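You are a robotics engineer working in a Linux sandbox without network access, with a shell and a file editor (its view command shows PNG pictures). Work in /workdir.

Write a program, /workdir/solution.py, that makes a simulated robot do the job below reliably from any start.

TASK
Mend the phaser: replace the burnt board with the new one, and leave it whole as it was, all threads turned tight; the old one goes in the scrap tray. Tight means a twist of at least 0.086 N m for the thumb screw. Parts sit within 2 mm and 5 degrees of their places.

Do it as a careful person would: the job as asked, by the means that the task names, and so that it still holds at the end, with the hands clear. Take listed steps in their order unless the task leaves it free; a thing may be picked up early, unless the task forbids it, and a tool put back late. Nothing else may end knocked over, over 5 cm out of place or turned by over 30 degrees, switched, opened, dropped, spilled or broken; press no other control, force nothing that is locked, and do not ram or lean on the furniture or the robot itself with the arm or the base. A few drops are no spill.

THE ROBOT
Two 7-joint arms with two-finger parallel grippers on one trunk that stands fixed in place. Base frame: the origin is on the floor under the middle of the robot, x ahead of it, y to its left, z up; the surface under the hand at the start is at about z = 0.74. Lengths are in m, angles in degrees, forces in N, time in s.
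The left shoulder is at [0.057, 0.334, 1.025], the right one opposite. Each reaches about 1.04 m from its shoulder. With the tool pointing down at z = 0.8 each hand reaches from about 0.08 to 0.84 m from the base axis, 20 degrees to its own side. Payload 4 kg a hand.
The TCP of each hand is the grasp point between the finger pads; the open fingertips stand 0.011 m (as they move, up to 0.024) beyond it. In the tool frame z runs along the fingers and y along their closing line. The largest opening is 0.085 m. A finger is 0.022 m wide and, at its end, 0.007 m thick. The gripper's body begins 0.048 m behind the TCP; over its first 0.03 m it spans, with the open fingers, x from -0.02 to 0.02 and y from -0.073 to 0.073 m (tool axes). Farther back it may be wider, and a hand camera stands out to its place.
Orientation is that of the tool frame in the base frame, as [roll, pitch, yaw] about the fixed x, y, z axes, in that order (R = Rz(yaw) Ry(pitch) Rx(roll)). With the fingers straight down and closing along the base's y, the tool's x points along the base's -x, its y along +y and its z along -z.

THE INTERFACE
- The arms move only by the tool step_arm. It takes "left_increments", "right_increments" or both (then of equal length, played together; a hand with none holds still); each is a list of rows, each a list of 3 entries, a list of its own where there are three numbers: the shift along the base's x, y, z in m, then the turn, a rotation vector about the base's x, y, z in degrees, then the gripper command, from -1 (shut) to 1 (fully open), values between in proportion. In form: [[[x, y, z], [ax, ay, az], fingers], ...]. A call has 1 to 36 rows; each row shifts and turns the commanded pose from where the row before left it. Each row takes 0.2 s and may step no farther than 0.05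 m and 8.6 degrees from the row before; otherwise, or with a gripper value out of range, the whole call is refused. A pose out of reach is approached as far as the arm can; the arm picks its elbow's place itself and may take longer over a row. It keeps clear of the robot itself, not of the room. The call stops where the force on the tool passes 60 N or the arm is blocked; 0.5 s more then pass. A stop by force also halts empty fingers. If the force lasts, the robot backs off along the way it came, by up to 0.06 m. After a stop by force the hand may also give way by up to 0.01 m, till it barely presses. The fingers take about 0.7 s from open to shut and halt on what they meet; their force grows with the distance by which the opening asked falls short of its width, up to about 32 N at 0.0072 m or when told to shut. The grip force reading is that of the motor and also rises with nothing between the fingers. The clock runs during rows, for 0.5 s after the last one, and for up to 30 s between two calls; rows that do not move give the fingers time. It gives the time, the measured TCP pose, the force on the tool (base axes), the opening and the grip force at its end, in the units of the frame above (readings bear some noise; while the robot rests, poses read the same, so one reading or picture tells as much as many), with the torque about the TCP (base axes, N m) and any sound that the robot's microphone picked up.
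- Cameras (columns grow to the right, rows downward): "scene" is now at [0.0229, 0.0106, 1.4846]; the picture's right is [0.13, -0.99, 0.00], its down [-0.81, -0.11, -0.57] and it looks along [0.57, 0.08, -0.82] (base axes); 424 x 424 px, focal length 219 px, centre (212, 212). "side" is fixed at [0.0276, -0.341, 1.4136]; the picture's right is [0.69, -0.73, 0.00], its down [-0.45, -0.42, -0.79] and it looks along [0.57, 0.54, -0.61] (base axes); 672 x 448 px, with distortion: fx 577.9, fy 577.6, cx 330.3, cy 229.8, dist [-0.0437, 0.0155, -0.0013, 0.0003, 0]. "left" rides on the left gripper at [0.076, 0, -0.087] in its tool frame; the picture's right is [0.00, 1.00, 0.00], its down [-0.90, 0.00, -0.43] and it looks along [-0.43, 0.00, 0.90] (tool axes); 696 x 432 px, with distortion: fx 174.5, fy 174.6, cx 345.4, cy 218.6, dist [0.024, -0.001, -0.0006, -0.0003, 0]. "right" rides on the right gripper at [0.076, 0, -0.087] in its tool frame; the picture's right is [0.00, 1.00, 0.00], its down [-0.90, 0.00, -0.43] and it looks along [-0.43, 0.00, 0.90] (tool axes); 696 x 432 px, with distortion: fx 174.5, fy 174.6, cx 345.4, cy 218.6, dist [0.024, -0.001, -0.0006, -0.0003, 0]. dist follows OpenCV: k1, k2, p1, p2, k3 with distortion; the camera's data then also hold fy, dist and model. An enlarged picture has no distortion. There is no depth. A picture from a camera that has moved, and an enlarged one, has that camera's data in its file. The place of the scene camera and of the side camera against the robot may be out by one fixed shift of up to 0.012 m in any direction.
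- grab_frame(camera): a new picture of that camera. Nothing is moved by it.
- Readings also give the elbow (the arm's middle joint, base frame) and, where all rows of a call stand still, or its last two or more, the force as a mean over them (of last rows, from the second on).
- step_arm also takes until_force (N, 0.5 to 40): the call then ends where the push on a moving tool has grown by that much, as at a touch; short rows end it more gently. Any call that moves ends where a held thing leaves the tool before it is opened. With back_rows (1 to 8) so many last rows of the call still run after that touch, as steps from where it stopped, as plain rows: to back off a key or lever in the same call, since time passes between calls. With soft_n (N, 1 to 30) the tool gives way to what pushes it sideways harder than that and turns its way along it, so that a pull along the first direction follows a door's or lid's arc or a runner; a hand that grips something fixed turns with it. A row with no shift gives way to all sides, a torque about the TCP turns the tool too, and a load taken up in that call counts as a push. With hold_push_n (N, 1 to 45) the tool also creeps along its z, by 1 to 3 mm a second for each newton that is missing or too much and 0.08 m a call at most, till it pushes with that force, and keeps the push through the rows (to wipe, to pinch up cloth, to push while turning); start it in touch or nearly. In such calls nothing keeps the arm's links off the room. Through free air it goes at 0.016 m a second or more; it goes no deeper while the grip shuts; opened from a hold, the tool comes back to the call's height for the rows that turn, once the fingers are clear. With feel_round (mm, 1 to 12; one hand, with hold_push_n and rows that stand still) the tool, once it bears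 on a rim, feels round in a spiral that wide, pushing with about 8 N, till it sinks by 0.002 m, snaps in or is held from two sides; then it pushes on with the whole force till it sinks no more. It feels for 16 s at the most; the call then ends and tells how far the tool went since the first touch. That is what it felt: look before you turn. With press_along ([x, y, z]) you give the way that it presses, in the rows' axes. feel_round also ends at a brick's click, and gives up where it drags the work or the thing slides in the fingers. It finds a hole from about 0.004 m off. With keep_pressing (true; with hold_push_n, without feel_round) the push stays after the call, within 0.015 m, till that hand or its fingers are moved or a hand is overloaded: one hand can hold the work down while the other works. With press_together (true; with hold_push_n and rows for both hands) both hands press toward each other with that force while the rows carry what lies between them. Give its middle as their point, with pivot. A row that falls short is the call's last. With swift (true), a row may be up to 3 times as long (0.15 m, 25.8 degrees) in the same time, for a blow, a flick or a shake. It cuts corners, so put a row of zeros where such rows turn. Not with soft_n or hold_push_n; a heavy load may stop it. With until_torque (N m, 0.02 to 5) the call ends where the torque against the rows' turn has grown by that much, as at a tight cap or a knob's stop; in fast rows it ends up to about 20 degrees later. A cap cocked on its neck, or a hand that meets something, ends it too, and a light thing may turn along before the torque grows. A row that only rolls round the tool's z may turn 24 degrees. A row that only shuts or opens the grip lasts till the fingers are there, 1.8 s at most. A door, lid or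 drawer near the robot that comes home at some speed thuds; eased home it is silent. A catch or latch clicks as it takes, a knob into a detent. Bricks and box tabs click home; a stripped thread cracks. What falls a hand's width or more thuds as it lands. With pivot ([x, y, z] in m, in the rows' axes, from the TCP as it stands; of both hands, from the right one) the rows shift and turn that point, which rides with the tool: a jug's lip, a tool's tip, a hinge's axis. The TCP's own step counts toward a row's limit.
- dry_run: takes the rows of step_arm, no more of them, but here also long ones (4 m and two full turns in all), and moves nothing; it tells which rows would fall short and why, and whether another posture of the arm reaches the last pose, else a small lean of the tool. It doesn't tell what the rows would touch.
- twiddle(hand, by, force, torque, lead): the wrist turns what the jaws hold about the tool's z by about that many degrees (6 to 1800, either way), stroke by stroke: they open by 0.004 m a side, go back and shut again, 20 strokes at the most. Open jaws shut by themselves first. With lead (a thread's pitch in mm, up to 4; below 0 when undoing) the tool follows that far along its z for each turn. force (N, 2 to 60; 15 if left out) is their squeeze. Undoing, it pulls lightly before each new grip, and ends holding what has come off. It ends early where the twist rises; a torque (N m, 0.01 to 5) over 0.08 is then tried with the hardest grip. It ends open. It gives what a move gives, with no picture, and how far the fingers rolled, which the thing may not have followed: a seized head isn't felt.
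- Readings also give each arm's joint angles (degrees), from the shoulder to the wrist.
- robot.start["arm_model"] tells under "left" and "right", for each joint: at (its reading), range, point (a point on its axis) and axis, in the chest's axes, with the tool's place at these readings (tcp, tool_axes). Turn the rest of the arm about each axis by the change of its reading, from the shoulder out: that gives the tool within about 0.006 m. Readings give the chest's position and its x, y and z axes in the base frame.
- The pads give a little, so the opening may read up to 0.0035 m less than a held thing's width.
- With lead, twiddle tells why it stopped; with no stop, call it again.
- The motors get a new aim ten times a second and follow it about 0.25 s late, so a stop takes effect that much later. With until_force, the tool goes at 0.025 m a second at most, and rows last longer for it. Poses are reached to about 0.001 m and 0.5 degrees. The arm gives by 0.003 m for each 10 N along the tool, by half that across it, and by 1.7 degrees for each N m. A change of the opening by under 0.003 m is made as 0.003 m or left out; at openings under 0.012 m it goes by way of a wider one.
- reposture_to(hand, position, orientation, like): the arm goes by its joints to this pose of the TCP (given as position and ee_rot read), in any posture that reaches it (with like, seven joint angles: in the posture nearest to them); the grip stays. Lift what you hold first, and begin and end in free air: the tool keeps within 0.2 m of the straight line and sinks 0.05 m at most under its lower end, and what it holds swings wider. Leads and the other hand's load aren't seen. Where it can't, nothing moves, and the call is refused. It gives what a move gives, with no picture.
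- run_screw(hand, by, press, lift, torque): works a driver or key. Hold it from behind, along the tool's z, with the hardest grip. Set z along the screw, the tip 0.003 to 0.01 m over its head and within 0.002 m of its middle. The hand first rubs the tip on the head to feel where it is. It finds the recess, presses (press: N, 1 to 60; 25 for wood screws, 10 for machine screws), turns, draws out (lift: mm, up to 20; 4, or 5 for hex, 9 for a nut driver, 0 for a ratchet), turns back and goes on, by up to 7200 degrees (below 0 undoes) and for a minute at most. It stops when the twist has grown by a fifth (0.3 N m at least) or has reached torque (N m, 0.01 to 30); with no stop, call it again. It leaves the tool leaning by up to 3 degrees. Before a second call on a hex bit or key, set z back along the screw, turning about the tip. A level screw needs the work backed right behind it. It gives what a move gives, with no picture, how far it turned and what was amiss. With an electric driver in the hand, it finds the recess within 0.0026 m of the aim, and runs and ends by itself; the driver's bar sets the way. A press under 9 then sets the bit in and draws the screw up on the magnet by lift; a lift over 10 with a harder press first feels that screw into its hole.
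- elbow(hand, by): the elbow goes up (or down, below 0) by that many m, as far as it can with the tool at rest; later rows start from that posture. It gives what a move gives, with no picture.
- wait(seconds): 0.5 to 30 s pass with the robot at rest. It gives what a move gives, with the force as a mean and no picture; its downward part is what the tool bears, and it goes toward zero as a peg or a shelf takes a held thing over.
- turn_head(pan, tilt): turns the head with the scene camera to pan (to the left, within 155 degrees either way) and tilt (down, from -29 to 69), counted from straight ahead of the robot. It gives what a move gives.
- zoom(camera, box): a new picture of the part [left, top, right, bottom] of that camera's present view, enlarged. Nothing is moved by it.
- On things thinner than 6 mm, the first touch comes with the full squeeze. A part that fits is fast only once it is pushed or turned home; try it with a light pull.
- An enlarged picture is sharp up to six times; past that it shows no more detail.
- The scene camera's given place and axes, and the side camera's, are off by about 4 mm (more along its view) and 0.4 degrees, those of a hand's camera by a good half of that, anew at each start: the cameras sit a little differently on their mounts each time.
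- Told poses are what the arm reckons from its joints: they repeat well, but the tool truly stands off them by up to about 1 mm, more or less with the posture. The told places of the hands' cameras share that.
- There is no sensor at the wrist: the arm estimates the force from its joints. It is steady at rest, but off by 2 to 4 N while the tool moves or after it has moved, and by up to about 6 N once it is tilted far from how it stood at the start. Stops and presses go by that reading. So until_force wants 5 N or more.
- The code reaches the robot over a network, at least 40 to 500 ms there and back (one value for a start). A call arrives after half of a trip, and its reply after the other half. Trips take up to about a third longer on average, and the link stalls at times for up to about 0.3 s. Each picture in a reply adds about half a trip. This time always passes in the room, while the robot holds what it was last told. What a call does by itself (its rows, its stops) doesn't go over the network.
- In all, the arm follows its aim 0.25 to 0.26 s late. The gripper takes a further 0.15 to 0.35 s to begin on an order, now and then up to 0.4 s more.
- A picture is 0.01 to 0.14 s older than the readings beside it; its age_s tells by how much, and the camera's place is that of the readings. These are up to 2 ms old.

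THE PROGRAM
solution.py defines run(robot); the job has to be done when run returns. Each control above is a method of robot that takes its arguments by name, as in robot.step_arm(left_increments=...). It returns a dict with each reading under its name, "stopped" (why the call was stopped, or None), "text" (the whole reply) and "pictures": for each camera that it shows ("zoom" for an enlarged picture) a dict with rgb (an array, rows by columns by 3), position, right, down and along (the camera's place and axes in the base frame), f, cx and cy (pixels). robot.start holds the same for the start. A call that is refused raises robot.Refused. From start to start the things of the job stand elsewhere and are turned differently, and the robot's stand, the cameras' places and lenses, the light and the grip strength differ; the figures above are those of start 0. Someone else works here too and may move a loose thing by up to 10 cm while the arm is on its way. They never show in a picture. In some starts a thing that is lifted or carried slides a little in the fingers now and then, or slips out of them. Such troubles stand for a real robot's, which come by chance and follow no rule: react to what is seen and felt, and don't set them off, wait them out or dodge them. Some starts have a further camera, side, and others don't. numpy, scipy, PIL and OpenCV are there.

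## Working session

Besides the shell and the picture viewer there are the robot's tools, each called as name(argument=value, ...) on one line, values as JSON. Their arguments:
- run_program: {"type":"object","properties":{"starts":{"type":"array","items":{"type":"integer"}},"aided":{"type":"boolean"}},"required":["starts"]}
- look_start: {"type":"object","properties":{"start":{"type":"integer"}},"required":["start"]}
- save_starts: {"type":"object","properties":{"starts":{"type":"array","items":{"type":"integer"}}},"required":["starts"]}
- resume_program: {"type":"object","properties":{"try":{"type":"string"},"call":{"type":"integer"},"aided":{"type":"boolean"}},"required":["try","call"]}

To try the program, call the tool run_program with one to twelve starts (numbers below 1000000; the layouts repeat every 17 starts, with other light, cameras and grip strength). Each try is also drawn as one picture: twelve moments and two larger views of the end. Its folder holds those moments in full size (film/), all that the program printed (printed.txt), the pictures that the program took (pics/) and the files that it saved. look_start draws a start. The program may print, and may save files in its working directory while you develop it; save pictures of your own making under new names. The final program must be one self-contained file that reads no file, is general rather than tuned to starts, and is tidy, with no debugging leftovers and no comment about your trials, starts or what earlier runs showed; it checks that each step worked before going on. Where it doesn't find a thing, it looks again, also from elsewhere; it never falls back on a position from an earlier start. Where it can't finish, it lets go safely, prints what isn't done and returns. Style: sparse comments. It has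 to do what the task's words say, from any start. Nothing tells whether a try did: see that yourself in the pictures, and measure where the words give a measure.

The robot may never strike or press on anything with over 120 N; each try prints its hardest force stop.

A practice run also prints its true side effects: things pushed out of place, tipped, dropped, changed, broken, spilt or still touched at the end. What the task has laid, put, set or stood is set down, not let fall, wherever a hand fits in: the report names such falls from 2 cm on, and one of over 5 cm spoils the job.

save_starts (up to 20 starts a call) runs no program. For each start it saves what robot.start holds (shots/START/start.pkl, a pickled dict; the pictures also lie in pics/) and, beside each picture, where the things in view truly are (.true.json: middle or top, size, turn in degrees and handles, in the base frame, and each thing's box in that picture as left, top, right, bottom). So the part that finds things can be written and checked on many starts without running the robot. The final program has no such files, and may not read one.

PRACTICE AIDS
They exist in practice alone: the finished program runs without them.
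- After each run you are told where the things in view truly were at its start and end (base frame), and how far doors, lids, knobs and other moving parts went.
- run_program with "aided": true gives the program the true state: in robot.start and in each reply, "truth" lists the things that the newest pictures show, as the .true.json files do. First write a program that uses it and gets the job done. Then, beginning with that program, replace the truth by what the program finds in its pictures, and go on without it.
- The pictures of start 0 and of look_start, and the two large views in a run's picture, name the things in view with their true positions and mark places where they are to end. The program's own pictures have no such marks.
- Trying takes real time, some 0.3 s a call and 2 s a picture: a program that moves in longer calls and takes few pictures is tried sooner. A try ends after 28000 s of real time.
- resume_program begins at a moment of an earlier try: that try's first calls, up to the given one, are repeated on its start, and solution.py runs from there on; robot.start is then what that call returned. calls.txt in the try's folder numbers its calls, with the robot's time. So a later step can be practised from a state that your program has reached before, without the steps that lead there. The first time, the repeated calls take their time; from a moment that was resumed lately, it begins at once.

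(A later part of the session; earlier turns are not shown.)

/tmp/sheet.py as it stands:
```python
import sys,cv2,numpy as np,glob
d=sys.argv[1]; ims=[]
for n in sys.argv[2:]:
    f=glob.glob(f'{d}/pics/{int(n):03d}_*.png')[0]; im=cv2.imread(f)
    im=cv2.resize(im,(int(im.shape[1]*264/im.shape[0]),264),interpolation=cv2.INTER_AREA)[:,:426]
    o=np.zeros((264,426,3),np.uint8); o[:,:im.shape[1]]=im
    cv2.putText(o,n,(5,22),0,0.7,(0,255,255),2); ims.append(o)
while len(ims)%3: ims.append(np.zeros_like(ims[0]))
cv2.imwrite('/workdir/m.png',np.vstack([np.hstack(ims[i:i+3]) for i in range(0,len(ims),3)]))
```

run_program(starts=[179,180,181,182,183,184,185,186,187,188,189,190])

```text
start 179: the program ran to its end; ended at 956 s after 378 calls; force stops 0; side effects: none; picture: runs/092_start179/film.png
truly, at the start (base frame, m): back plate middle [0.7, -0.11, 0.813], turned -90.0 degrees; new board middle [0.602, 0.044, 0.752], turned 147.0 degrees; thumb screw middle [0.7, -0.057, 0.813], turned -90.0 degrees; thumb screw middle [0.7, -0.162, 0.813], turned -90.0 degrees; scrap top [0.762, -0.293, 0.744], turned -90.0 degrees; screw block middle [0.655, -0.28, 0.749], turned -90.0 degrees; phaser pedal middle [0.7, -0.11, 0.783], turned -90.0 degrees
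truly, at the end (base frame, m): back plate middle [0.699, -0.109, 0.813], turned -90.0 degrees; new board middle [0.699, -0.095, 0.792], turned -89.0 degrees; thumb screw middle [0.699, -0.057, 0.813], turned 49.0 degrees; thumb screw middle [0.699, -0.162, 0.813], turned 35.0 degrees; burnt board middle [0.759, -0.294, 0.756], turned -90.0 degrees; scrap top [0.762, -0.293, 0.744], turned -90.0 degrees; ukulele neck middle [0.56, 0.498, 0.767], turned -90.0 degrees; neck stand middle [0.56, 0.482, 0.748], turned -90.0 degrees; bush nut middle [0.645, 0.349, 0.752], turned -39.0 degrees; bush nut middle [0.645, 0.391, 0.752], turned -56.0 degrees; bush nut middle [0.645, 0.433, 0.752], turned -73.0 degrees; bush nut middle [0.645, 0.475, 0.752], turned -90.0 degrees; bone top nut middle [0.665, 0.301, 0.753], turned 0.0 degrees; screw block middle [0.654, -0.28, 0.749], turned -89.0 degrees; fittings board middle [0.665, 0.385, 0.748], turned -90.0 degrees; pole piece middle [0.682, -0.396, 0.759], turned -90.0 degrees

start 180: the program ran to its end; ended at 1310 s after 458 calls; force stops 0; side effects: none; picture: runs/092_start180/film.png
truly, at the start (base frame, m): back plate middle [0.7, -0.06, 0.813], turned -90.0 degrees; new board middle [0.716, 0.142, 0.752], turned -166.0 degrees; thumb screw middle [0.7, -0.007, 0.813], turned -90.0 degrees; thumb screw middle [0.7, -0.112, 0.813], turned -90.0 degrees; scrap top [0.762, -0.243, 0.744], turned -90.0 degrees; screw block middle [0.655, -0.23, 0.749], turned -90.0 degrees; pole piece middle [0.682, -0.346, 0.759], turned -90.0 degrees; pole piece middle [0.682, -0.378, 0.759], turned -90.0 degrees; pole piece middle [0.682, -0.41, 0.759], turned -90.0 degrees; pole piece middle [0.718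, -0.346, 0.759], turned -90.0 degrees; pole piece middle [0.682, -0.442, 0.759], turned -90.0 degrees; pole piece middle [0.718, -0.378, 0.759], turned -90.0 degrees; pole block middle [0.7, -0.394, 0.748], turned -90.0 degrees; pole piece middle [0.718, -0.41, 0.759], turned -90.0 degrees; pole piece middle [0.718, -0.442, 0.759], turned -90.0 degrees; phaser pedal middle [0.7, -0.06, 0.783], turned -90.0 degrees
truly, at the end (base frame, m): back plate middle [0.7, -0.059, 0.813], turned -90.0 degrees; new board middle [0.699, -0.045, 0.792], turned -90.0 degrees; thumb screw middle [0.699, -0.007, 0.813], turned 58.0 degrees; thumb screw middle [0.7, -0.112, 0.813], turned 45.0 degrees; burnt board middle [0.759, -0.243, 0.756], turned -90.0 degrees; scrap top [0.762, -0.243, 0.744], turned -90.0 degrees; ukulele neck middle [0.56, 0.548, 0.767], turned -90.0 degrees; neck stand middle [0.56, 0.532, 0.748], turned -90.0 degrees; bush nut middle [0.645, 0.399, 0.752], turned -39.0 degrees; bush nut middle [0.645, 0.441, 0.752], turned -56.0 degrees; bone top nut middle [0.665, 0.351, 0.753], turned 0.0 degrees; bush nut middle [0.645, 0.483, 0.752], turned -73.0 degrees; pole piece middle [0.682, -0.346, 0.759], turned -90.0 degrees; pole piece middle [0.682, -0.378, 0.759], turned -90.0 degrees; pole piece middle [0.682, -0.41, 0.759], turned -90.0 degrees; bush washer middle [0.683, 0.399, 0.757], turned -90.0 degrees

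start 181: the program ran to its end; ended at 1016 s after 351 calls; force stops 0; side effects: none; picture: runs/092_start181/film.png
truly, at the start (base frame, m): back plate middle [0.55, -0.06, 0.813], turned -90.0 degrees; new board middle [0.363, 0.048, 0.752], turned -108.0 degrees; thumb screw middle [0.55, -0.007, 0.813], turned -90.0 degrees; thumb screw middle [0.55, -0.112, 0.813], turned -90.0 degrees; scrap top [0.612, -0.243, 0.744], turned -90.0 degrees; screw block middle [0.505, -0.23, 0.749], turned -90.0 degrees; pole piece middle [0.532, -0.346, 0.759], turned -90.0 degrees; pole piece middle [0.568, -0.346, 0.759], turned -90.0 degrees; pole piece middle [0.532, -0.378, 0.759], turned -90.0 degrees; pole piece middle [0.568, -0.378, 0.759], turned -90.0 degrees; phaser pedal middle [0.55, -0.06, 0.783], turned -90.0 degrees; scrap tray middle [0.612, -0.243, 0.751], turned -90.0 degrees; pole piece middle [0.532, -0.41, 0.759], turned -90.0 degrees; pole block middle [0.55, -0.394, 0.748], turned -90.0 degrees; pole piece middle [0.568, -0.41, 0.759], turned -90.0 degrees; pole piece middle [0.532, -0.442, 0.759], turned -90.0 degrees
truly, at the end (base frame, m): back plate middle [0.55, -0.059, 0.813], turned -89.0 degrees; new board middle [0.55, -0.045, 0.792], turned -89.0 degrees; thumb screw middle [0.549, -0.007, 0.813], turned 52.0 degrees; thumb screw middle [0.55, -0.112, 0.813], turned 29.0 degrees; burnt board middle [0.609, -0.243, 0.756], turned -90.0 degrees; scrap top [0.612, -0.243, 0.744], turned -90.0 degrees; bush nut middle [0.495, 0.399, 0.752], turned -39.0 degrees; bone top nut middle [0.515, 0.351, 0.753], turned 0.0 degrees; bush nut middle [0.495, 0.441, 0.752], turned -56.0 degrees; pole piece middle [0.532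, -0.346, 0.759], turned -90.0 degrees; pole piece middle [0.532, -0.378, 0.759], turned -90.0 degrees; ukulele neck middle [0.41, 0.548, 0.767], turned -90.0 degrees; pole piece middle [0.532, -0.41, 0.759], turned -90.0 degrees; bush washer middle [0.533, 0.399, 0.757], turned -90.0 degrees; pole piece middle [0.532, -0.442, 0.759], turned -90.0 degrees; bush nut middle [0.495, 0.483, 0.752], turned -73.0 degrees

start 182: the program ran to its end; ended at 916 s after 364 calls; force stops 0; side effects: none; picture: runs/092_start182/film.png
truly, at the start (base frame, m): back plate middle [0.6, -0.06, 0.813], turned -90.0 degrees; new board middle [0.681, 0.182, 0.752], turned 56.0 degrees; thumb screw middle [0.6, -0.007, 0.813], turned -90.0 degrees; thumb screw middle [0.6, -0.112, 0.813], turned -90.0 degrees; scrap top [0.662, -0.243, 0.744], turned -90.0 degrees; screw block middle [0.555, -0.23, 0.749], turned -90.0 degrees; pole piece middle [0.582, -0.346, 0.759], turned -90.0 degrees; pole piece middle [0.582, -0.378, 0.759], turned -90.0 degrees; pole piece middle [0.618, -0.346, 0.759], turned -90.0 degrees; phaser pedal middle [0.6, -0.06, 0.783], turned -90.0 degrees; pole piece middle [0.618, -0.378, 0.759], turned -90.0 degrees; pole piece middle [0.582, -0.41, 0.759], turned -90.0 degrees; scrap tray middle [0.662, -0.243, 0.751], turned -90.0 degrees; pole block middle [0.6, -0.394, 0.748], turned -90.0 degrees; pole piece middle [0.618, -0.41, 0.759], turned -90.0 degrees; pole piece middle [0.582, -0.442, 0.759], turned -90.0 degrees
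truly, at the end (base frame, m): back plate middle [0.6, -0.06, 0.813], turned -90.0 degrees; new board middle [0.599, -0.046, 0.792], turned -89.0 degrees; thumb screw middle [0.599, -0.008, 0.813], turned 49.0 degrees; thumb screw middle [0.6, -0.113, 0.813], turned 35.0 degrees; burnt board middle [0.66, -0.242, 0.756], turned -90.0 degrees; scrap top [0.662, -0.243, 0.744], turned -90.0 degrees; ukulele neck middle [0.46, 0.548, 0.767], turned -90.0 degrees; bush nut middle [0.545, 0.399, 0.752], turned -39.0 degrees; bush nut middle [0.545, 0.441, 0.752], turned -56.0 degrees; bone top nut middle [0.565, 0.351, 0.753], turned 0.0 degrees; neck stand middle [0.46, 0.532, 0.748], turned -90.0 degrees; pole piece middle [0.582, -0.346, 0.759], turned -90.0 degrees; pole piece middle [0.582, -0.378, 0.759], turned -90.0 degrees; pole piece middle [0.582, -0.41, 0.759], turned -90.0 degrees; bush washer middle [0.583, 0.399, 0.757], turned -90.0 degrees; bush nut middle [0.545, 0.483, 0.752], turned -73.0 degrees

start 183: the program ran to its end; ended at 931 s after 362 calls; force stops 0; side effects: none; picture: runs/092_start183/film.png
truly, at the start (base frame, m): back plate middle [0.65, 0.09, 0.813], turned -90.0 degrees; new board middle [0.506, 0.11, 0.752], turned -31.0 degrees; thumb screw middle [0.65, 0.143, 0.813], turned -90.0 degrees; thumb screw middle [0.65, 0.038, 0.813], turned -90.0 degrees; scrap top [0.712, -0.093, 0.744], turned -90.0 degrees; pole piece middle [0.632, -0.196, 0.759], turned -90.0 degrees; pole piece middle [0.632, -0.228, 0.759], turned -90.0 degrees; pole piece middle [0.632, -0.26, 0.759], turned -90.0 degrees; screw block middle [0.605, -0.08, 0.749], turned -90.0 degrees; pole piece middle [0.668, -0.196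, 0.759], turned -90.0 degrees; pole piece middle [0.668, -0.228, 0.759], turned -90.0 degrees; pole piece middle [0.632, -0.292, 0.759], turned -90.0 degrees; pole block middle [0.65, -0.244, 0.748], turned -90.0 degrees; pole piece middle [0.668, -0.26, 0.759], turned -90.0 degrees; pole piece middle [0.668, -0.292, 0.759], turned -90.0 degrees; scrap tray middle [0.712, -0.093, 0.751], turned -90.0 degrees
truly, at the end (base frame, m): back plate middle [0.65, 0.09, 0.813], turned -90.0 degrees; new board middle [0.65, 0.104, 0.792], turned -90.0 degrees; thumb screw middle [0.649, 0.142, 0.813], turned 119.0 degrees; thumb screw middle [0.65, 0.037, 0.813], turned 38.0 degrees; burnt board middle [0.712, -0.093, 0.756], turned -90.0 degrees; scrap top [0.712, -0.093, 0.744], turned -90.0 degrees; pole piece middle [0.632, -0.292, 0.759], turned -90.0 degrees; pole piece middle [0.632, -0.26, 0.759], turned -90.0 degrees; bone top nut middle [0.615, 0.501, 0.753], turned 0.0 degrees; pole piece middle [0.632, -0.228, 0.759], turned -90.0 degrees; bush nut middle [0.595, 0.549, 0.752], turned -39.0 degrees; pole piece middle [0.668, -0.292, 0.759], turned -90.0 degrees; pole piece middle [0.632, -0.196, 0.759], turned -90.0 degrees; pole block middle [0.65, -0.244, 0.748], turned -90.0 degrees; pole piece middle [0.668, -0.26, 0.759], turned -90.0 degrees; bush washer middle [0.633, 0.549, 0.757], turned -90.0 degrees

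start 184: the program ran to its end; ended at 892 s after 355 calls; force stops 0; side effects: none; picture: runs/092_start184/film.png
truly, at the start (base frame, m): back plate middle [0.6, -0.01, 0.813], turned -90.0 degrees; new board middle [0.578, 0.141, 0.752], turned 51.0 degrees; thumb screw middle [0.6, 0.043, 0.813], turned -90.0 degrees; thumb screw middle [0.6, -0.062, 0.813], turned -90.0 degrees; scrap top [0.662, -0.193, 0.744], turned -90.0 degrees; phaser pedal middle [0.6, -0.01, 0.783], turned -90.0 degrees; screw block middle [0.555, -0.18, 0.749], turned -90.0 degrees; pole piece middle [0.582, -0.296, 0.759], turned -90.0 degrees; pole piece middle [0.582, -0.328, 0.759], turned -90.0 degrees; pole piece middle [0.582, -0.36, 0.759], turned -90.0 degrees; pole piece middle [0.618, -0.296, 0.759], turned -90.0 degrees; pole piece middle [0.618, -0.328, 0.759], turned -90.0 degrees; pole piece middle [0.582, -0.392, 0.759], turned -90.0 degrees; pole block middle [0.6, -0.344, 0.748], turned -90.0 degrees; pole piece middle [0.618, -0.36, 0.759], turned -90.0 degrees; bone top nut middle [0.565, 0.401, 0.753], turned 0.0 degrees
truly, at the end (base frame, m): back plate middle [0.599, -0.01, 0.813], turned -90.0 degrees; new board middle [0.6, 0.004, 0.792], turned -90.0 degrees; thumb screw middle [0.599, 0.042, 0.813], turned 56.0 degrees; thumb screw middle [0.6, -0.063, 0.813], turned 45.0 degrees; burnt board middle [0.659, -0.192, 0.756], turned -90.0 degrees; scrap top [0.662, -0.193, 0.744], turned -90.0 degrees; bush nut middle [0.545, 0.449, 0.752], turned -39.0 degrees; bone top nut middle [0.565, 0.401, 0.753], turned 0.0 degrees; pole piece middle [0.582, -0.36, 0.759], turned -90.0 degrees; pole piece middle [0.582, -0.328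, 0.759], turned -90.0 degrees; pole piece middle [0.582, -0.392, 0.759], turned -90.0 degrees; pole piece middle [0.582, -0.296, 0.759], turned -90.0 degrees; bush nut middle [0.545, 0.491, 0.752], turned -56.0 degrees; ukulele neck middle [0.46, 0.598, 0.767], turned -90.0 degrees; bush washer middle [0.583, 0.449, 0.757], turned -90.0 degrees; pole block middle [0.6, -0.344, 0.748], turned -90.0 degrees

start 185: the program ran to its end; ended at 888 s after 362 calls; force stops 0; side effects: none; picture: runs/092_start185/film.png
truly, at the start (base frame, m): back plate middle [0.6, -0.01, 0.813], turned -90.0 degrees; new board middle [0.655, 0.186, 0.752], turned -120.0 degrees; thumb screw middle [0.6, 0.043, 0.813], turned -90.0 degrees; thumb screw middle [0.6, -0.062, 0.813], turned -90.0 degrees; scrap top [0.662, -0.193, 0.744], turned -90.0 degrees; screw block middle [0.555, -0.18, 0.749], turned -90.0 degrees; pole piece middle [0.582, -0.296, 0.759], turned -90.0 degrees; phaser pedal middle [0.6, -0.01, 0.783], turned -90.0 degrees; pole piece middle [0.582, -0.328, 0.759], turned -90.0 degrees; pole piece middle [0.618, -0.296, 0.759], turned -90.0 degrees; pole piece middle [0.582, -0.36, 0.759], turned -90.0 degrees; pole piece middle [0.618, -0.328, 0.759], turned -90.0 degrees; scrap tray middle [0.662, -0.193, 0.751], turned -90.0 degrees; pole block middle [0.6, -0.344, 0.748], turned -90.0 degrees; bone top nut middle [0.565, 0.401, 0.753], turned 0.0 degrees; pole piece middle [0.618, -0.36, 0.759], turned -90.0 degrees
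truly, at the end (base frame, m): back plate middle [0.6, -0.011, 0.813], turned -90.0 degrees; new board middle [0.6, 0.004, 0.792], turned -90.0 degrees; thumb screw middle [0.6, 0.042, 0.813], turned 48.0 degrees; thumb screw middle [0.6, -0.063, 0.813], turned 36.0 degrees; burnt board middle [0.659, -0.193, 0.756], turned -90.0 degrees; scrap top [0.662, -0.193, 0.744], turned -90.0 degrees; bush nut middle [0.545, 0.449, 0.752], turned -39.0 degrees; bone top nut middle [0.565, 0.401, 0.753], turned 0.0 degrees; pole piece middle [0.582, -0.36, 0.759], turned -90.0 degrees; pole piece middle [0.582, -0.392, 0.759], turned -90.0 degrees; pole piece middle [0.582, -0.328, 0.759], turned -90.0 degrees; pole piece middle [0.582, -0.296, 0.759], turned -90.0 degrees; bush nut middle [0.545, 0.491, 0.752], turned -56.0 degrees; ukulele neck middle [0.46, 0.598, 0.767], turned -90.0 degrees; bush washer middle [0.583, 0.449, 0.757], turned -90.0 degrees; pole block middle [0.6, -0.344, 0.748], turned -90.0 degrees

start 186: the program ran to its end; ended at 867 s after 345 calls; force stops 0; side effects: none; picture: runs/092_start186/film.png
truly, at the start (base frame, m): back plate middle [0.55, -0.01, 0.813], turned -90.0 degrees; new board middle [0.43, 0.026, 0.752], turned 76.0 degrees; thumb screw middle [0.55, 0.043, 0.813], turned -90.0 degrees; thumb screw middle [0.55, -0.062, 0.813], turned -90.0 degrees; scrap top [0.612, -0.193, 0.744], turned -90.0 degrees; pole piece middle [0.532, -0.296, 0.759], turned -90.0 degrees; pole piece middle [0.532, -0.328, 0.759], turned -90.0 degrees; pole piece middle [0.568, -0.296, 0.759], turned -90.0 degrees; screw block middle [0.505, -0.18, 0.749], turned -90.0 degrees; pole piece middle [0.568, -0.328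, 0.759], turned -90.0 degrees; pole piece middle [0.532, -0.36, 0.759], turned -90.0 degrees; pole piece middle [0.568, -0.36, 0.759], turned -90.0 degrees; pole block middle [0.55, -0.344, 0.748], turned -90.0 degrees; phaser pedal middle [0.55, -0.01, 0.783], turned -90.0 degrees; pole piece middle [0.532, -0.392, 0.759], turned -90.0 degrees; pole piece middle [0.568, -0.392, 0.759], turned -90.0 degrees
truly, at the end (base frame, m): back plate middle [0.55, -0.01, 0.813], turned -90.0 degrees; new board middle [0.55, 0.005, 0.792], turned -90.0 degrees; thumb screw middle [0.549, 0.043, 0.813], turned 40.0 degrees; thumb screw middle [0.55, -0.062, 0.813], turned 40.0 degrees; burnt board middle [0.61, -0.193, 0.756], turned -90.0 degrees; scrap top [0.612, -0.193, 0.744], turned -90.0 degrees; bone top nut middle [0.515, 0.401, 0.753], turned 0.0 degrees; pole piece middle [0.532, -0.36, 0.759], turned -90.0 degrees; bush nut middle [0.495, 0.449, 0.752], turned -39.0 degrees; pole piece middle [0.532, -0.392, 0.759], turned -90.0 degrees; pole piece middle [0.532, -0.328, 0.759], turned -90.0 degrees; pole piece middle [0.532, -0.296, 0.759], turned -90.0 degrees; bush washer middle [0.533, 0.449, 0.757], turned -90.0 degrees; bush nut middle [0.495, 0.491, 0.752], turned -56.0 degrees; pole piece middle [0.568, -0.36, 0.759], turned -90.0 degrees; pole block middle [0.55, -0.344, 0.748], turned -90.0 degrees

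start 187: the program ran to its end; ended at 897 s after 358 calls; force stops 0; side effects: none; picture: runs/092_start187/film.png
truly, at the start (base frame, m): back plate middle [0.55, 0.04, 0.813], turned -90.0 degrees; new board middle [0.582, 0.253, 0.752], turned 123.0 degrees; thumb screw middle [0.55, 0.093, 0.813], turned -90.0 degrees; thumb screw middle [0.55, -0.012, 0.813], turned -90.0 degrees; scrap top [0.612, -0.143, 0.744], turned -90.0 degrees; pole piece middle [0.532, -0.246, 0.759], turned -90.0 degrees; pole piece middle [0.532, -0.278, 0.759], turned -90.0 degrees; pole piece middle [0.568, -0.246, 0.759], turned -90.0 degrees; pole piece middle [0.568, -0.278, 0.759], turned -90.0 degrees; pole piece middle [0.532, -0.31, 0.759], turned -90.0 degrees; screw block middle [0.505, -0.13, 0.749], turned -90.0 degrees; pole piece middle [0.568, -0.31, 0.759], turned -90.0 degrees; pole block middle [0.55, -0.294, 0.748], turned -90.0 degrees; pole piece middle [0.532, -0.342, 0.759], turned -90.0 degrees; pole piece middle [0.568, -0.342, 0.759], turned -90.0 degrees; scrap tray middle [0.612, -0.143, 0.751], turned -90.0 degrees
truly, at the end (base frame, m): back plate middle [0.55, 0.04, 0.813], turned -90.0 degrees; new board middle [0.55, 0.054, 0.792], turned -90.0 degrees; thumb screw middle [0.549, 0.093, 0.813], turned 41.0 degrees; thumb screw middle [0.55, -0.012, 0.813], turned 62.0 degrees; burnt board middle [0.61, -0.143, 0.756], turned -90.0 degrees; scrap top [0.612, -0.143, 0.744], turned -90.0 degrees; pole piece middle [0.532, -0.342, 0.759], turned -90.0 degrees; pole piece middle [0.532, -0.31, 0.759], turned -90.0 degrees; bone top nut middle [0.515, 0.451, 0.753], turned 0.0 degrees; pole piece middle [0.532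, -0.278, 0.759], turned -90.0 degrees; bush nut middle [0.495, 0.499, 0.752], turned -39.0 degrees; pole piece middle [0.532, -0.246, 0.759], turned -90.0 degrees; pole piece middle [0.568, -0.342, 0.759], turned -90.0 degrees; pole piece middle [0.568, -0.31, 0.759], turned -90.0 degrees; pole block middle [0.55, -0.294, 0.748], turned -90.0 degrees; pole piece middle [0.568, -0.278, 0.759], turned -90.0 degrees

start 188: the program ran to its end; ended at 1024 s after 367 calls; force stops 0; side effects: none; picture: runs/092_start188/film.png
truly, at the start (base frame, m): back plate middle [0.65, -0.06, 0.813], turned -90.0 degrees; new board middle [0.7, 0.105, 0.752], turned -19.0 degrees; thumb screw middle [0.65, -0.007, 0.813], turned -90.0 degrees; thumb screw middle [0.65, -0.112, 0.813], turned -90.0 degrees; scrap top [0.712, -0.243, 0.744], turned -90.0 degrees; screw block middle [0.605, -0.23, 0.749], turned -90.0 degrees; phaser pedal middle [0.65, -0.06, 0.783], turned -90.0 degrees; pole piece middle [0.632, -0.346, 0.759], turned -90.0 degrees; pole piece middle [0.632, -0.378, 0.759], turned -90.0 degrees; pole piece middle [0.668, -0.346, 0.759], turned -90.0 degrees
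truly, at the end (base frame, m): back plate middle [0.649, -0.06, 0.813], turned -90.0 degrees; new board middle [0.65, -0.045, 0.792], turned -90.0 degrees; thumb screw middle [0.649, -0.007, 0.813], turned 50.0 degrees; thumb screw middle [0.65, -0.112, 0.813], turned 48.0 degrees; burnt board middle [0.71, -0.243, 0.756], turned -90.0 degrees; scrap top [0.713, -0.243, 0.744], turned -90.0 degrees; ukulele neck middle [0.51, 0.548, 0.767], turned -90.0 degrees; neck stand middle [0.51, 0.532, 0.748], turned -90.0 degrees; bush nut middle [0.595, 0.399, 0.752], turned -39.0 degrees; bush nut middle [0.595, 0.441, 0.752], turned -56.0 degrees; bone top nut middle [0.615, 0.351, 0.753], turned 0.0 degrees; pole piece middle [0.632, -0.346, 0.759], turned -90.0 degrees; pole piece middle [0.632, -0.378, 0.759], turned -90.0 degrees; bush nut middle [0.595, 0.483, 0.752], turned -73.0 degrees; pole piece middle [0.632, -0.41, 0.759], turned -90.0 degrees; bush washer middle [0.633, 0.399, 0.757], turned -90.0 degrees

start 189: the program ran to its end; ended at 850 s after 351 calls; force stops 0; side effects: none; picture: runs/092_start189/film.png
truly, at the start (base frame, m): back plate middle [0.55, -0.06, 0.813], turned -90.0 degrees; new board middle [0.309, 0.004, 0.752], turned -45.0 degrees; thumb screw middle [0.55, -0.007, 0.813], turned -90.0 degrees; thumb screw middle [0.55, -0.112, 0.813], turned -90.0 degrees; scrap top [0.612, -0.243, 0.744], turned -90.0 degrees; screw block middle [0.505, -0.23, 0.749], turned -90.0 degrees; pole piece middle [0.532, -0.346, 0.759], turned -90.0 degrees; pole piece middle [0.568, -0.346, 0.759], turned -90.0 degrees; pole piece middle [0.532, -0.378, 0.759], turned -90.0 degrees; pole piece middle [0.568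, -0.378, 0.759], turned -90.0 degrees; scrap tray middle [0.612, -0.243, 0.751], turned -90.0 degrees; pole piece middle [0.532, -0.41, 0.759], turned -90.0 degrees; pole block middle [0.55, -0.394, 0.748], turned -90.0 degrees; phaser pedal middle [0.55, -0.06, 0.783], turned -90.0 degrees; pole piece middle [0.568, -0.41, 0.759], turned -90.0 degrees; pole piece middle [0.532, -0.442, 0.759], turned -90.0 degrees
truly, at the end (base frame, m): back plate middle [0.55, -0.06, 0.813], turned -90.0 degrees; new board middle [0.549, -0.046, 0.792], turned -90.0 degrees; thumb screw middle [0.549, -0.008, 0.813], turned 36.0 degrees; thumb screw middle [0.55, -0.113, 0.813], turned 24.0 degrees; burnt board middle [0.61, -0.242, 0.756], turned -90.0 degrees; scrap top [0.612, -0.243, 0.744], turned -90.0 degrees; bush nut middle [0.495, 0.399, 0.752], turned -39.0 degrees; bone top nut middle [0.515, 0.351, 0.753], turned 0.0 degrees; bush nut middle [0.495, 0.441, 0.752], turned -56.0 degrees; pole piece middle [0.532, -0.346, 0.759], turned -90.0 degrees; pole piece middle [0.532, -0.378, 0.759], turned -90.0 degrees; ukulele neck middle [0.41, 0.548, 0.767], turned -90.0 degrees; pole piece middle [0.532, -0.41, 0.759], turned -90.0 degrees; bush washer middle [0.533, 0.399, 0.757], turned -90.0 degrees; pole piece middle [0.532, -0.442, 0.759], turned -90.0 degrees; bush nut middle [0.495, 0.483, 0.752], turned -73.0 degrees

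start 190: the program ran to its end; ended at 1022 s after 366 calls; force stops 0; side effects: none; picture: runs/092_start190/film.png
truly, at the start (base frame, m): back plate middle [0.6, -0.01, 0.813], turned -90.0 degrees; new board middle [0.663, 0.225, 0.752], turned -143.0 degrees; thumb screw middle [0.6, 0.043, 0.813], turned -90.0 degrees; thumb screw middle [0.6, -0.062, 0.813], turned -90.0 degrees; scrap top [0.662, -0.193, 0.744], turned -90.0 degrees; phaser pedal middle [0.6, -0.01, 0.783], turned -90.0 degrees; bone top nut middle [0.565, 0.401, 0.753], turned 0.0 degrees; screw block middle [0.555, -0.18, 0.749], turned -90.0 degrees; bush nut middle [0.545, 0.449, 0.752], turned -39.0 degrees; bush washer middle [0.583, 0.449, 0.757], turned -90.0 degrees; pole piece middle [0.582, -0.296, 0.759], turned -90.0 degrees; pole piece middle [0.582, -0.328, 0.759], turned -90.0 degrees; pole piece middle [0.618, -0.296, 0.759], turned -90.0 degrees; pole piece middle [0.582, -0.36, 0.759], turned -90.0 degrees; pole piece middle [0.618, -0.328, 0.759], turned -90.0 degrees; bush nut middle [0.545, 0.491, 0.752], turned -56.0 degrees
truly, at the end (base frame, m): back plate middle [0.599, -0.01, 0.813], turned -90.0 degrees; new board middle [0.599, 0.004, 0.792], turned -90.0 degrees; thumb screw middle [0.599, 0.042, 0.813], turned 48.0 degrees; thumb screw middle [0.599, -0.063, 0.813], turned 32.0 degrees; burnt board middle [0.66, -0.193, 0.756], turned -90.0 degrees; scrap top [0.662, -0.193, 0.744], turned -90.0 degrees; bush nut middle [0.545, 0.449, 0.752], turned -39.0 degrees; bone top nut middle [0.565, 0.401, 0.753], turned 0.0 degrees; pole piece middle [0.582, -0.36, 0.759], turned -90.0 degrees; pole piece middle [0.582, -0.392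, 0.759], turned -90.0 degrees; pole piece middle [0.582, -0.328, 0.759], turned -90.0 degrees; pole piece middle [0.582, -0.296, 0.759], turned -90.0 degrees; bush nut middle [0.545, 0.491, 0.752], turned -56.0 degrees; ukulele neck middle [0.46, 0.598, 0.767], turned -90.0 degrees; bush washer middle [0.583, 0.449, 0.757], turned -90.0 degrees; pole block middle [0.6, -0.344, 0.748], turned -90.0 degrees
```

```bash
cd /workdir && for s in 179 180 181 182 183 184 185 186 187 188 189 190; do echo "$s ($(wc -c < runs/092_start$s/printed.txt)): $(ls runs/092_start$s/pics | grep png | grep -v '^000' | sed 's/_zoom.png//; s/.png//' | tr '\n' ' ')"; done
python /tmp/sheet.py runs/091_start172 162 164 167 267 274 276 281 283 293 && cp m.png m1.png
python /tmp/sheet.py runs/091_start175 250 260 262 265 270 282 && cp m.png /tmp/a.png
python /tmp/sheet.py runs/091_start177 251 262 264 268 270 273 278 280 291 && cp m.png /tmp/b.png
python -c "
import cv2,numpy as np
cv2.imwrite('/workdir/m2.png',np.vstack([cv2.imread('/tmp/a.png'),cv2.imread('/tmp/b.png')]))"
```

```text
179 (0): 002_right 004_left 009_scene 010 012_scene 013 018 021 023 038 040 043 053 079 083 084 094 118 122 123 135_scene 136 139 157 177 184 193 196 198 203 214 216 219 224 226 231 240 276 278 283 291 306 308 311 315 322 323 366 369 373 378 379 
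180 (0): 002_right 004_left 009_scene 010 012_scene 013 018 021 023 038 040 043 053 084 088 089 103 126 131 132 146_scene 147 150 164 166 171 173 176 181 199 207 215 221 223 228 238 240 244 246 249 250_left 252 253_left 255 256_left 258 259_left 261 262_left 264 265_left 269_scene 270 274 276 296 299 301 306 308 313 320 356 358 364 372 389 392 395 399 406 407 451 454 458 466 467 
181 (0): 002_right 004_left 010_scene 011 013_scene 014 019 022 024 039 041 044 054 084 088 089 100 121 126 127 141_scene 142 145 163 182 189 198 201 203 209 214 248 250 255 260 278 280 283 287 291 292 337 340 344 348 349 
182 (0): 002_right 004_left 009_scene 010 012_scene 013 018 021 026 028 031 045 047 049 059 085 089 090 104 125 130 131 145_scene 146 149 167 185 192 201 206 208 213 222 263 265 270 275 293 295 298 302 306 307 350 353 357 364 365 
183 (0): 002_right 004_left 009_scene 010 012_scene 013 018 020 022 037 039 042 052 078 082 083 096 120 125 126 138_scene 139 142 162 181 188 197 202 204 210 218 256 258 262 271 285 287 290 295 299 300 347 350 354 361 362 
184 (0): 002_right 004_left 009_scene 010 012_scene 013 018 020 022 037 039 041 051 081 085 086 100 125 130 131 142_scene 143 146 164 182 189 198 201 203 208 215 251 253 257 262 280 282 285 289 296 297 338 341 345 352 353 
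185 (0): 002_right 004_left 009_scene 010 012_scene 013 018 020 022 037 039 041 051 081 085 086 096 121 126 127 141_scene 142 145 163 180 188 197 202 204 209 215 254 256 260 269 286 288 292 296 303 304 344 347 351 358 359 
186 (0): 002_right 004_left 009_scene 010 012_scene 013 018 020 022 036 039 041 050 080 084 085 099 124 129 130 144_scene 145 148 163 180 188 196 200 202 207 213 250 252 256 264 279 281 284 288 296 297 336 339 343 347 348 
187 (0): 002_right 004_left 009_scene 010 012_scene 013 018 020 022 036 039 041 050 080 084 085 099 125 129 130 144_scene 145 148 163 179 187 195 201 203 208 217 255 257 261 269 287 289 292 297 304 305 351 354 358 362 363 
188 (0): 002_right 004_left 010_scene 011 013_scene 014 019 022 024 039 041 044 054 080 084 085 099 124 129 130 144_scene 145 148 166 183 191 200 205 207 213 221 262 265 269 277 295 297 300 304 312 313 356 359 363 370 371 
189 (0): 002_right 004_left 009_scene 010 012_scene 013 018 020 022 037 039 041 051 077 081 082 096 120 125 126 140_scene 141 144 162 179 187 196 199 201 206 212 247 249 253 259 277 279 282 286 291 292 337 340 344 349 350 
190 (0): 002_right 004_left 009_scene 010 012_scene 013 018 021 023 038 040 043 053 083 087 088 102 124 128 129 143_scene 144 147 165 179 186 195 200 202 208 216 259 261 265 273 291 293 296 300 308 309 352 355 359 366 367 
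```

View /workdir/m1.png

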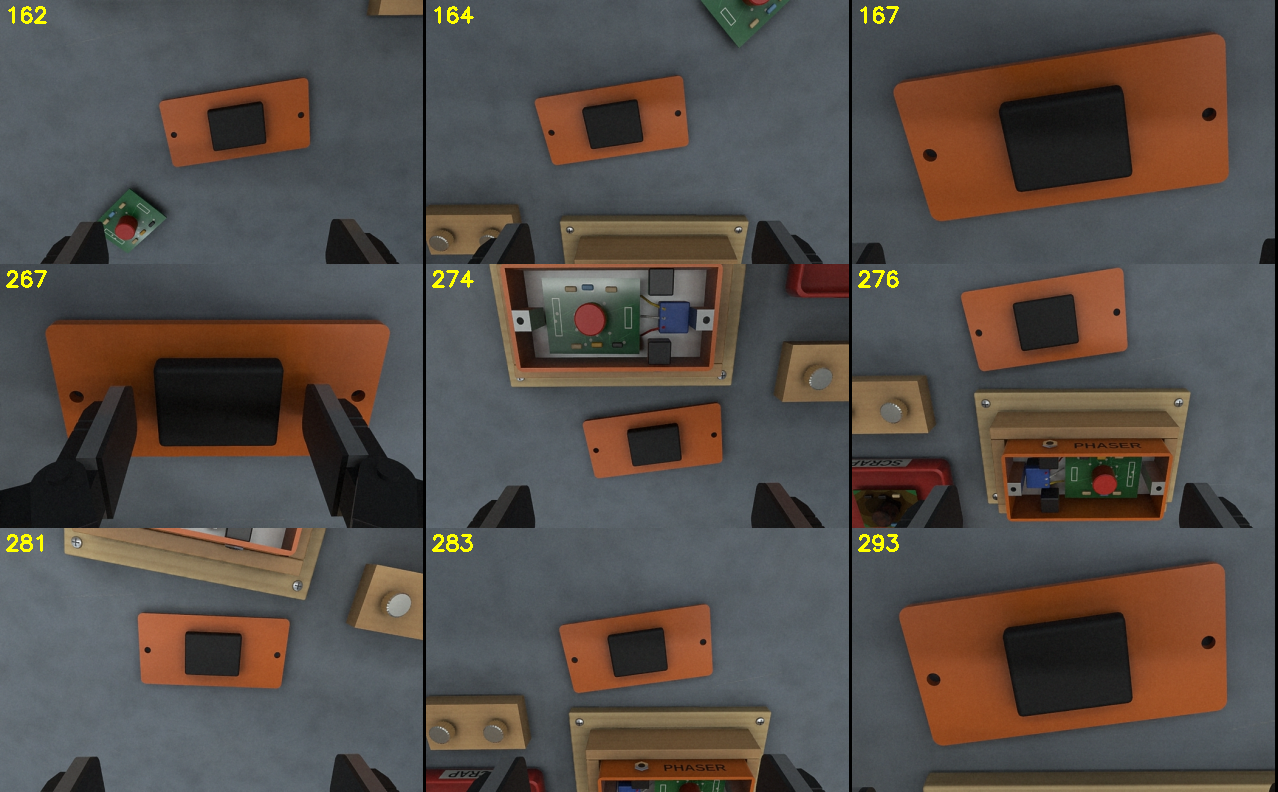

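View /workdir/m2.png

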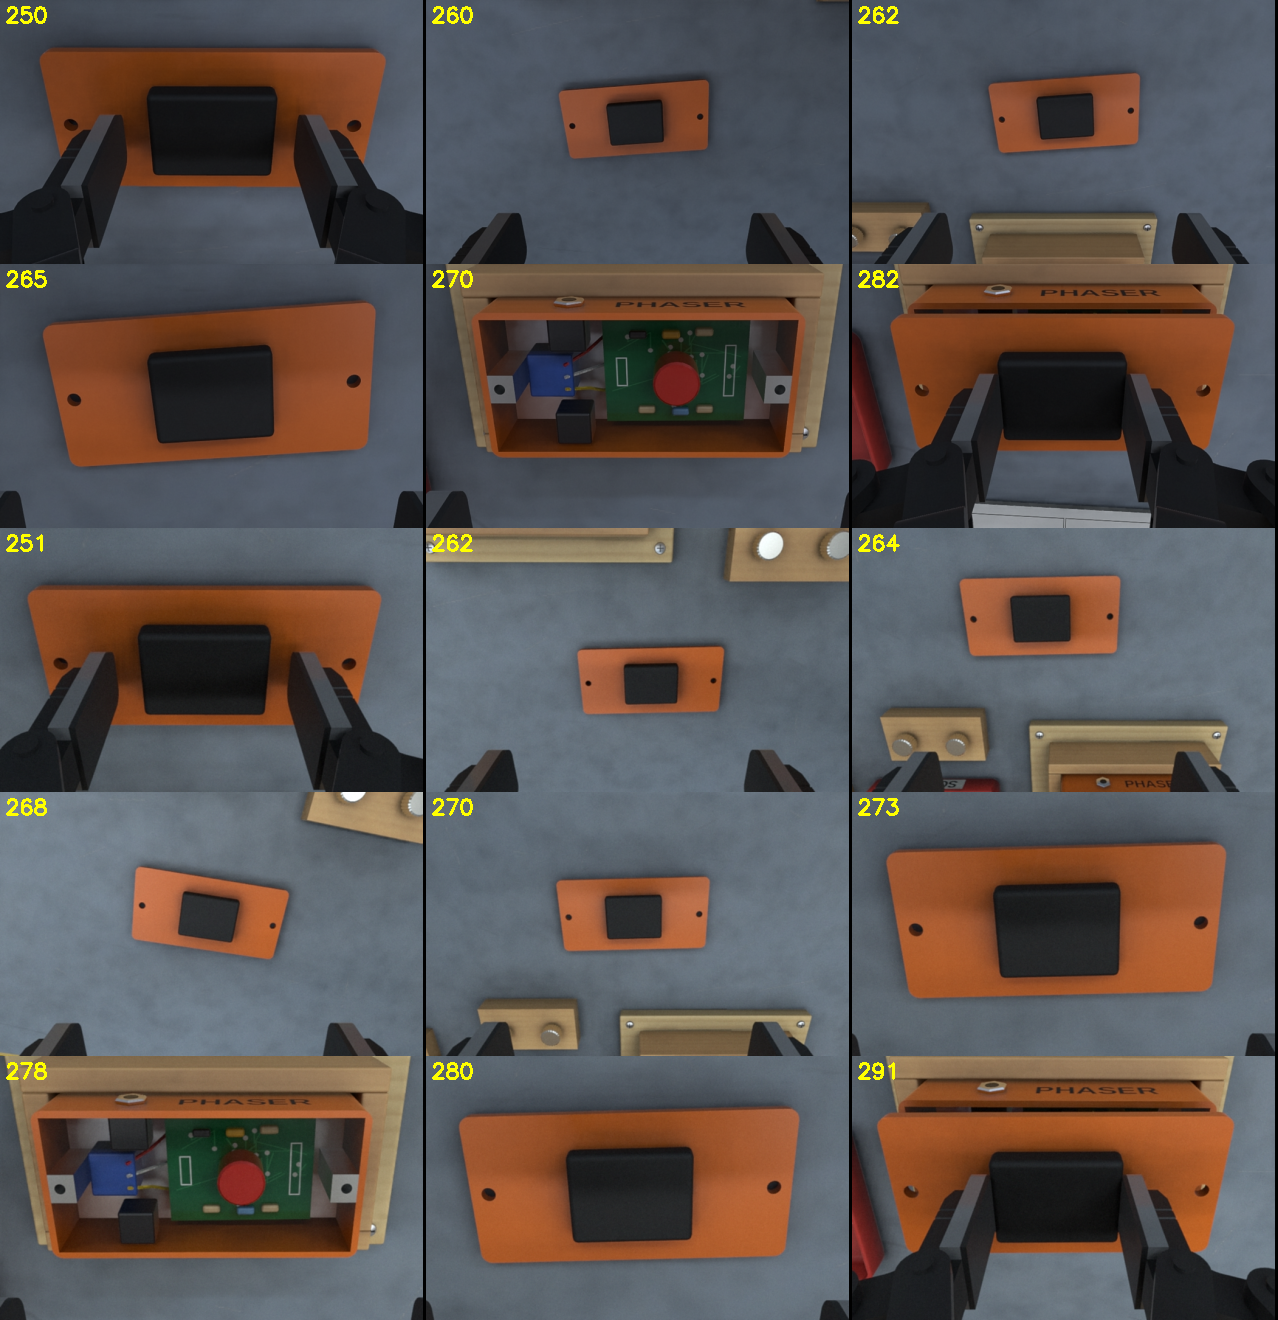

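```bash
cd /workdir && python /tmp/sheet.py runs/092_start179 203 214 216 219 231 240 && cp m.png /tmp/a.png
python /tmp/sheet.py runs/092_start180 164 166 176 228 238 240 246 249 252 258 264 270 274 296 306 && cp m.png /tmp/b.png
python -c "
import cv2,numpy as np
cv2.imwrite('/workdir/m2.png',np.vstack([cv2.imread('/tmp/a.png'),cv2.imread('/tmp/b.png')]))"
```

```text
(no output)
```

View /workdir/m2.png

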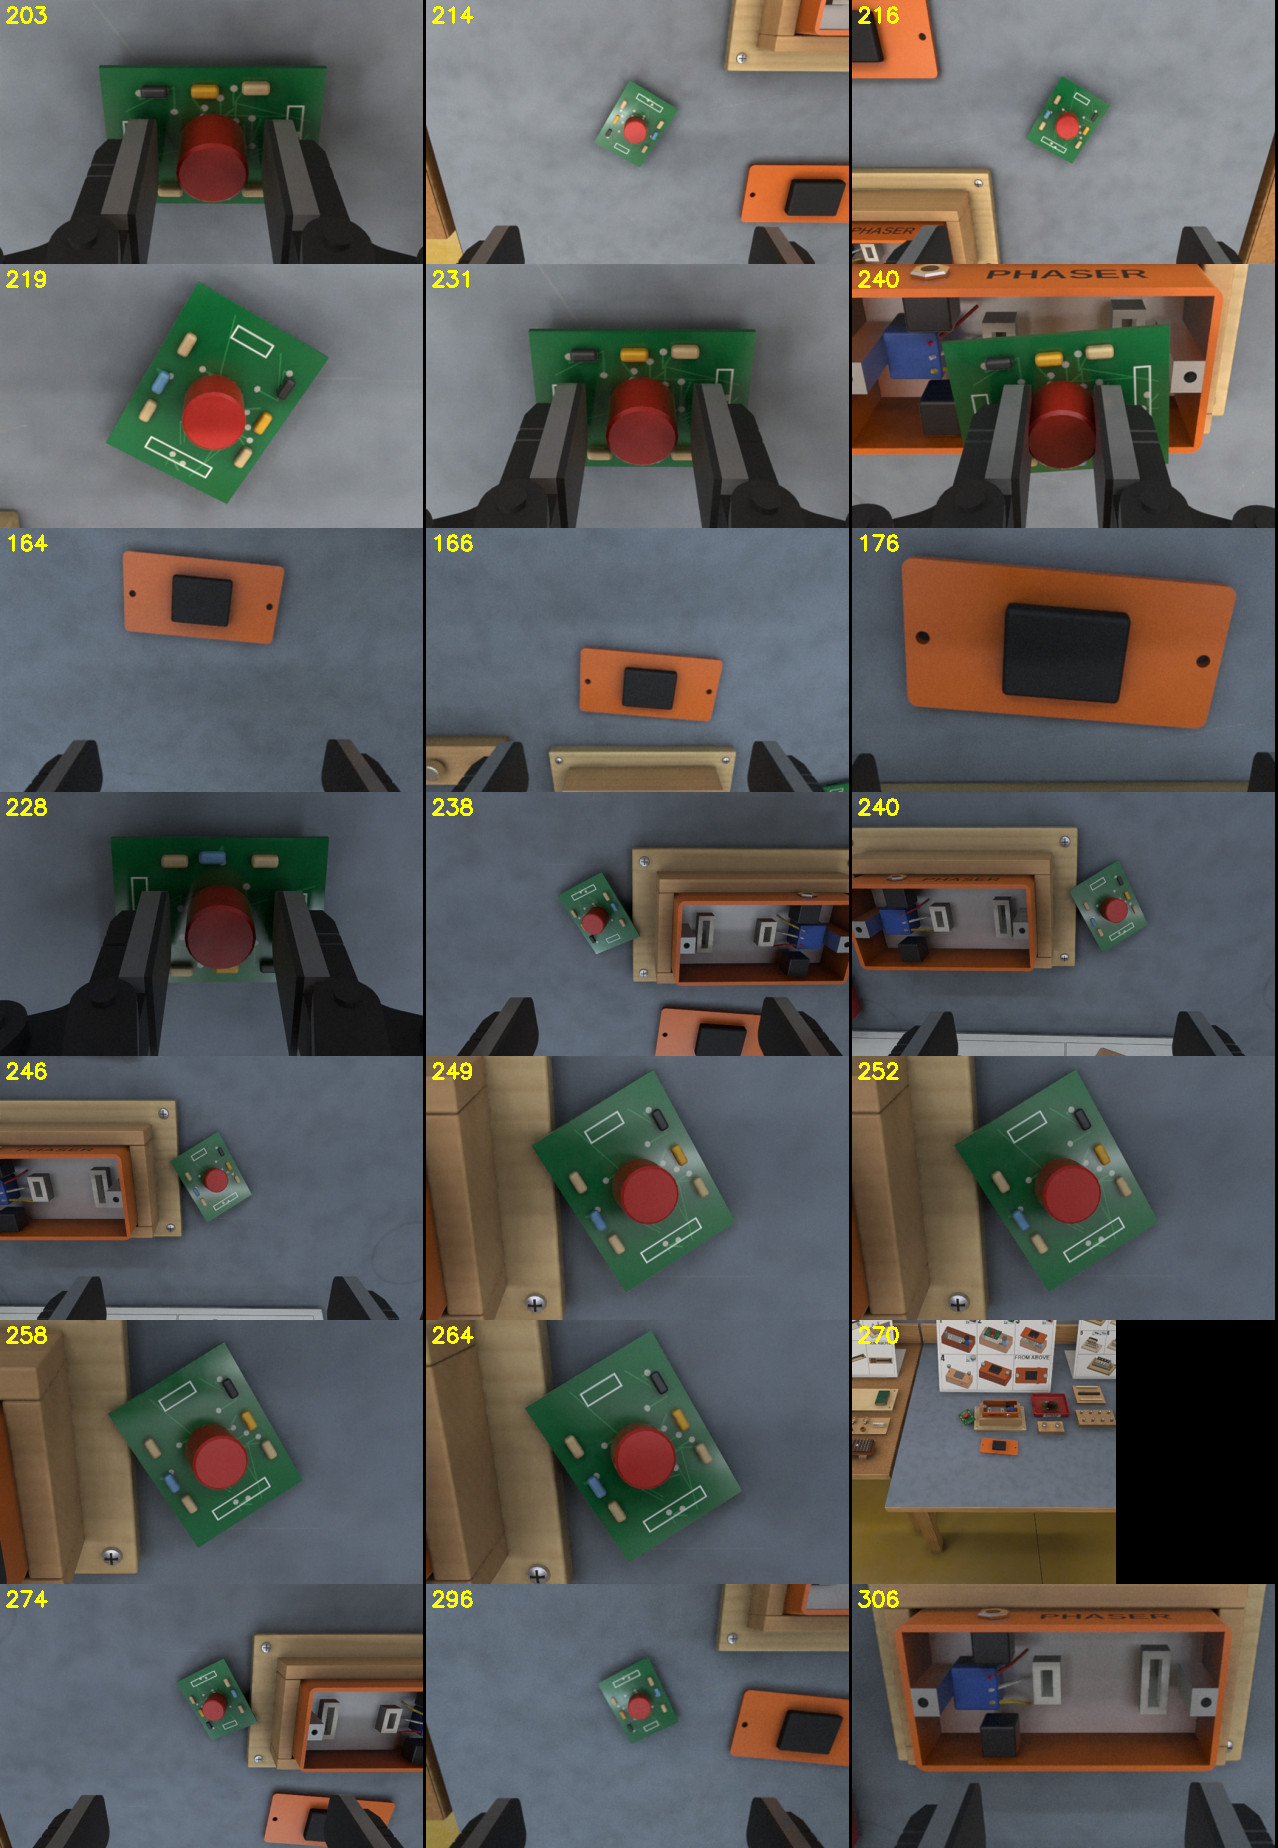

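```bash
cd /workdir && md5sum solution.py runs/092_start190/solution.py && grep -n "open(\|pickle\|imwrite\|truth\|print(" solution.py
```

```text
f2b60c4f037ecc1e5755ff44e7a385da  solution.py
f2b60c4f037ecc1e5755ff44e7a385da  runs/092_start190/solution.py
1409:        print(f'Stopped: {trouble}. Not done: {", ".join(step[0] for step in steps)}.')
```

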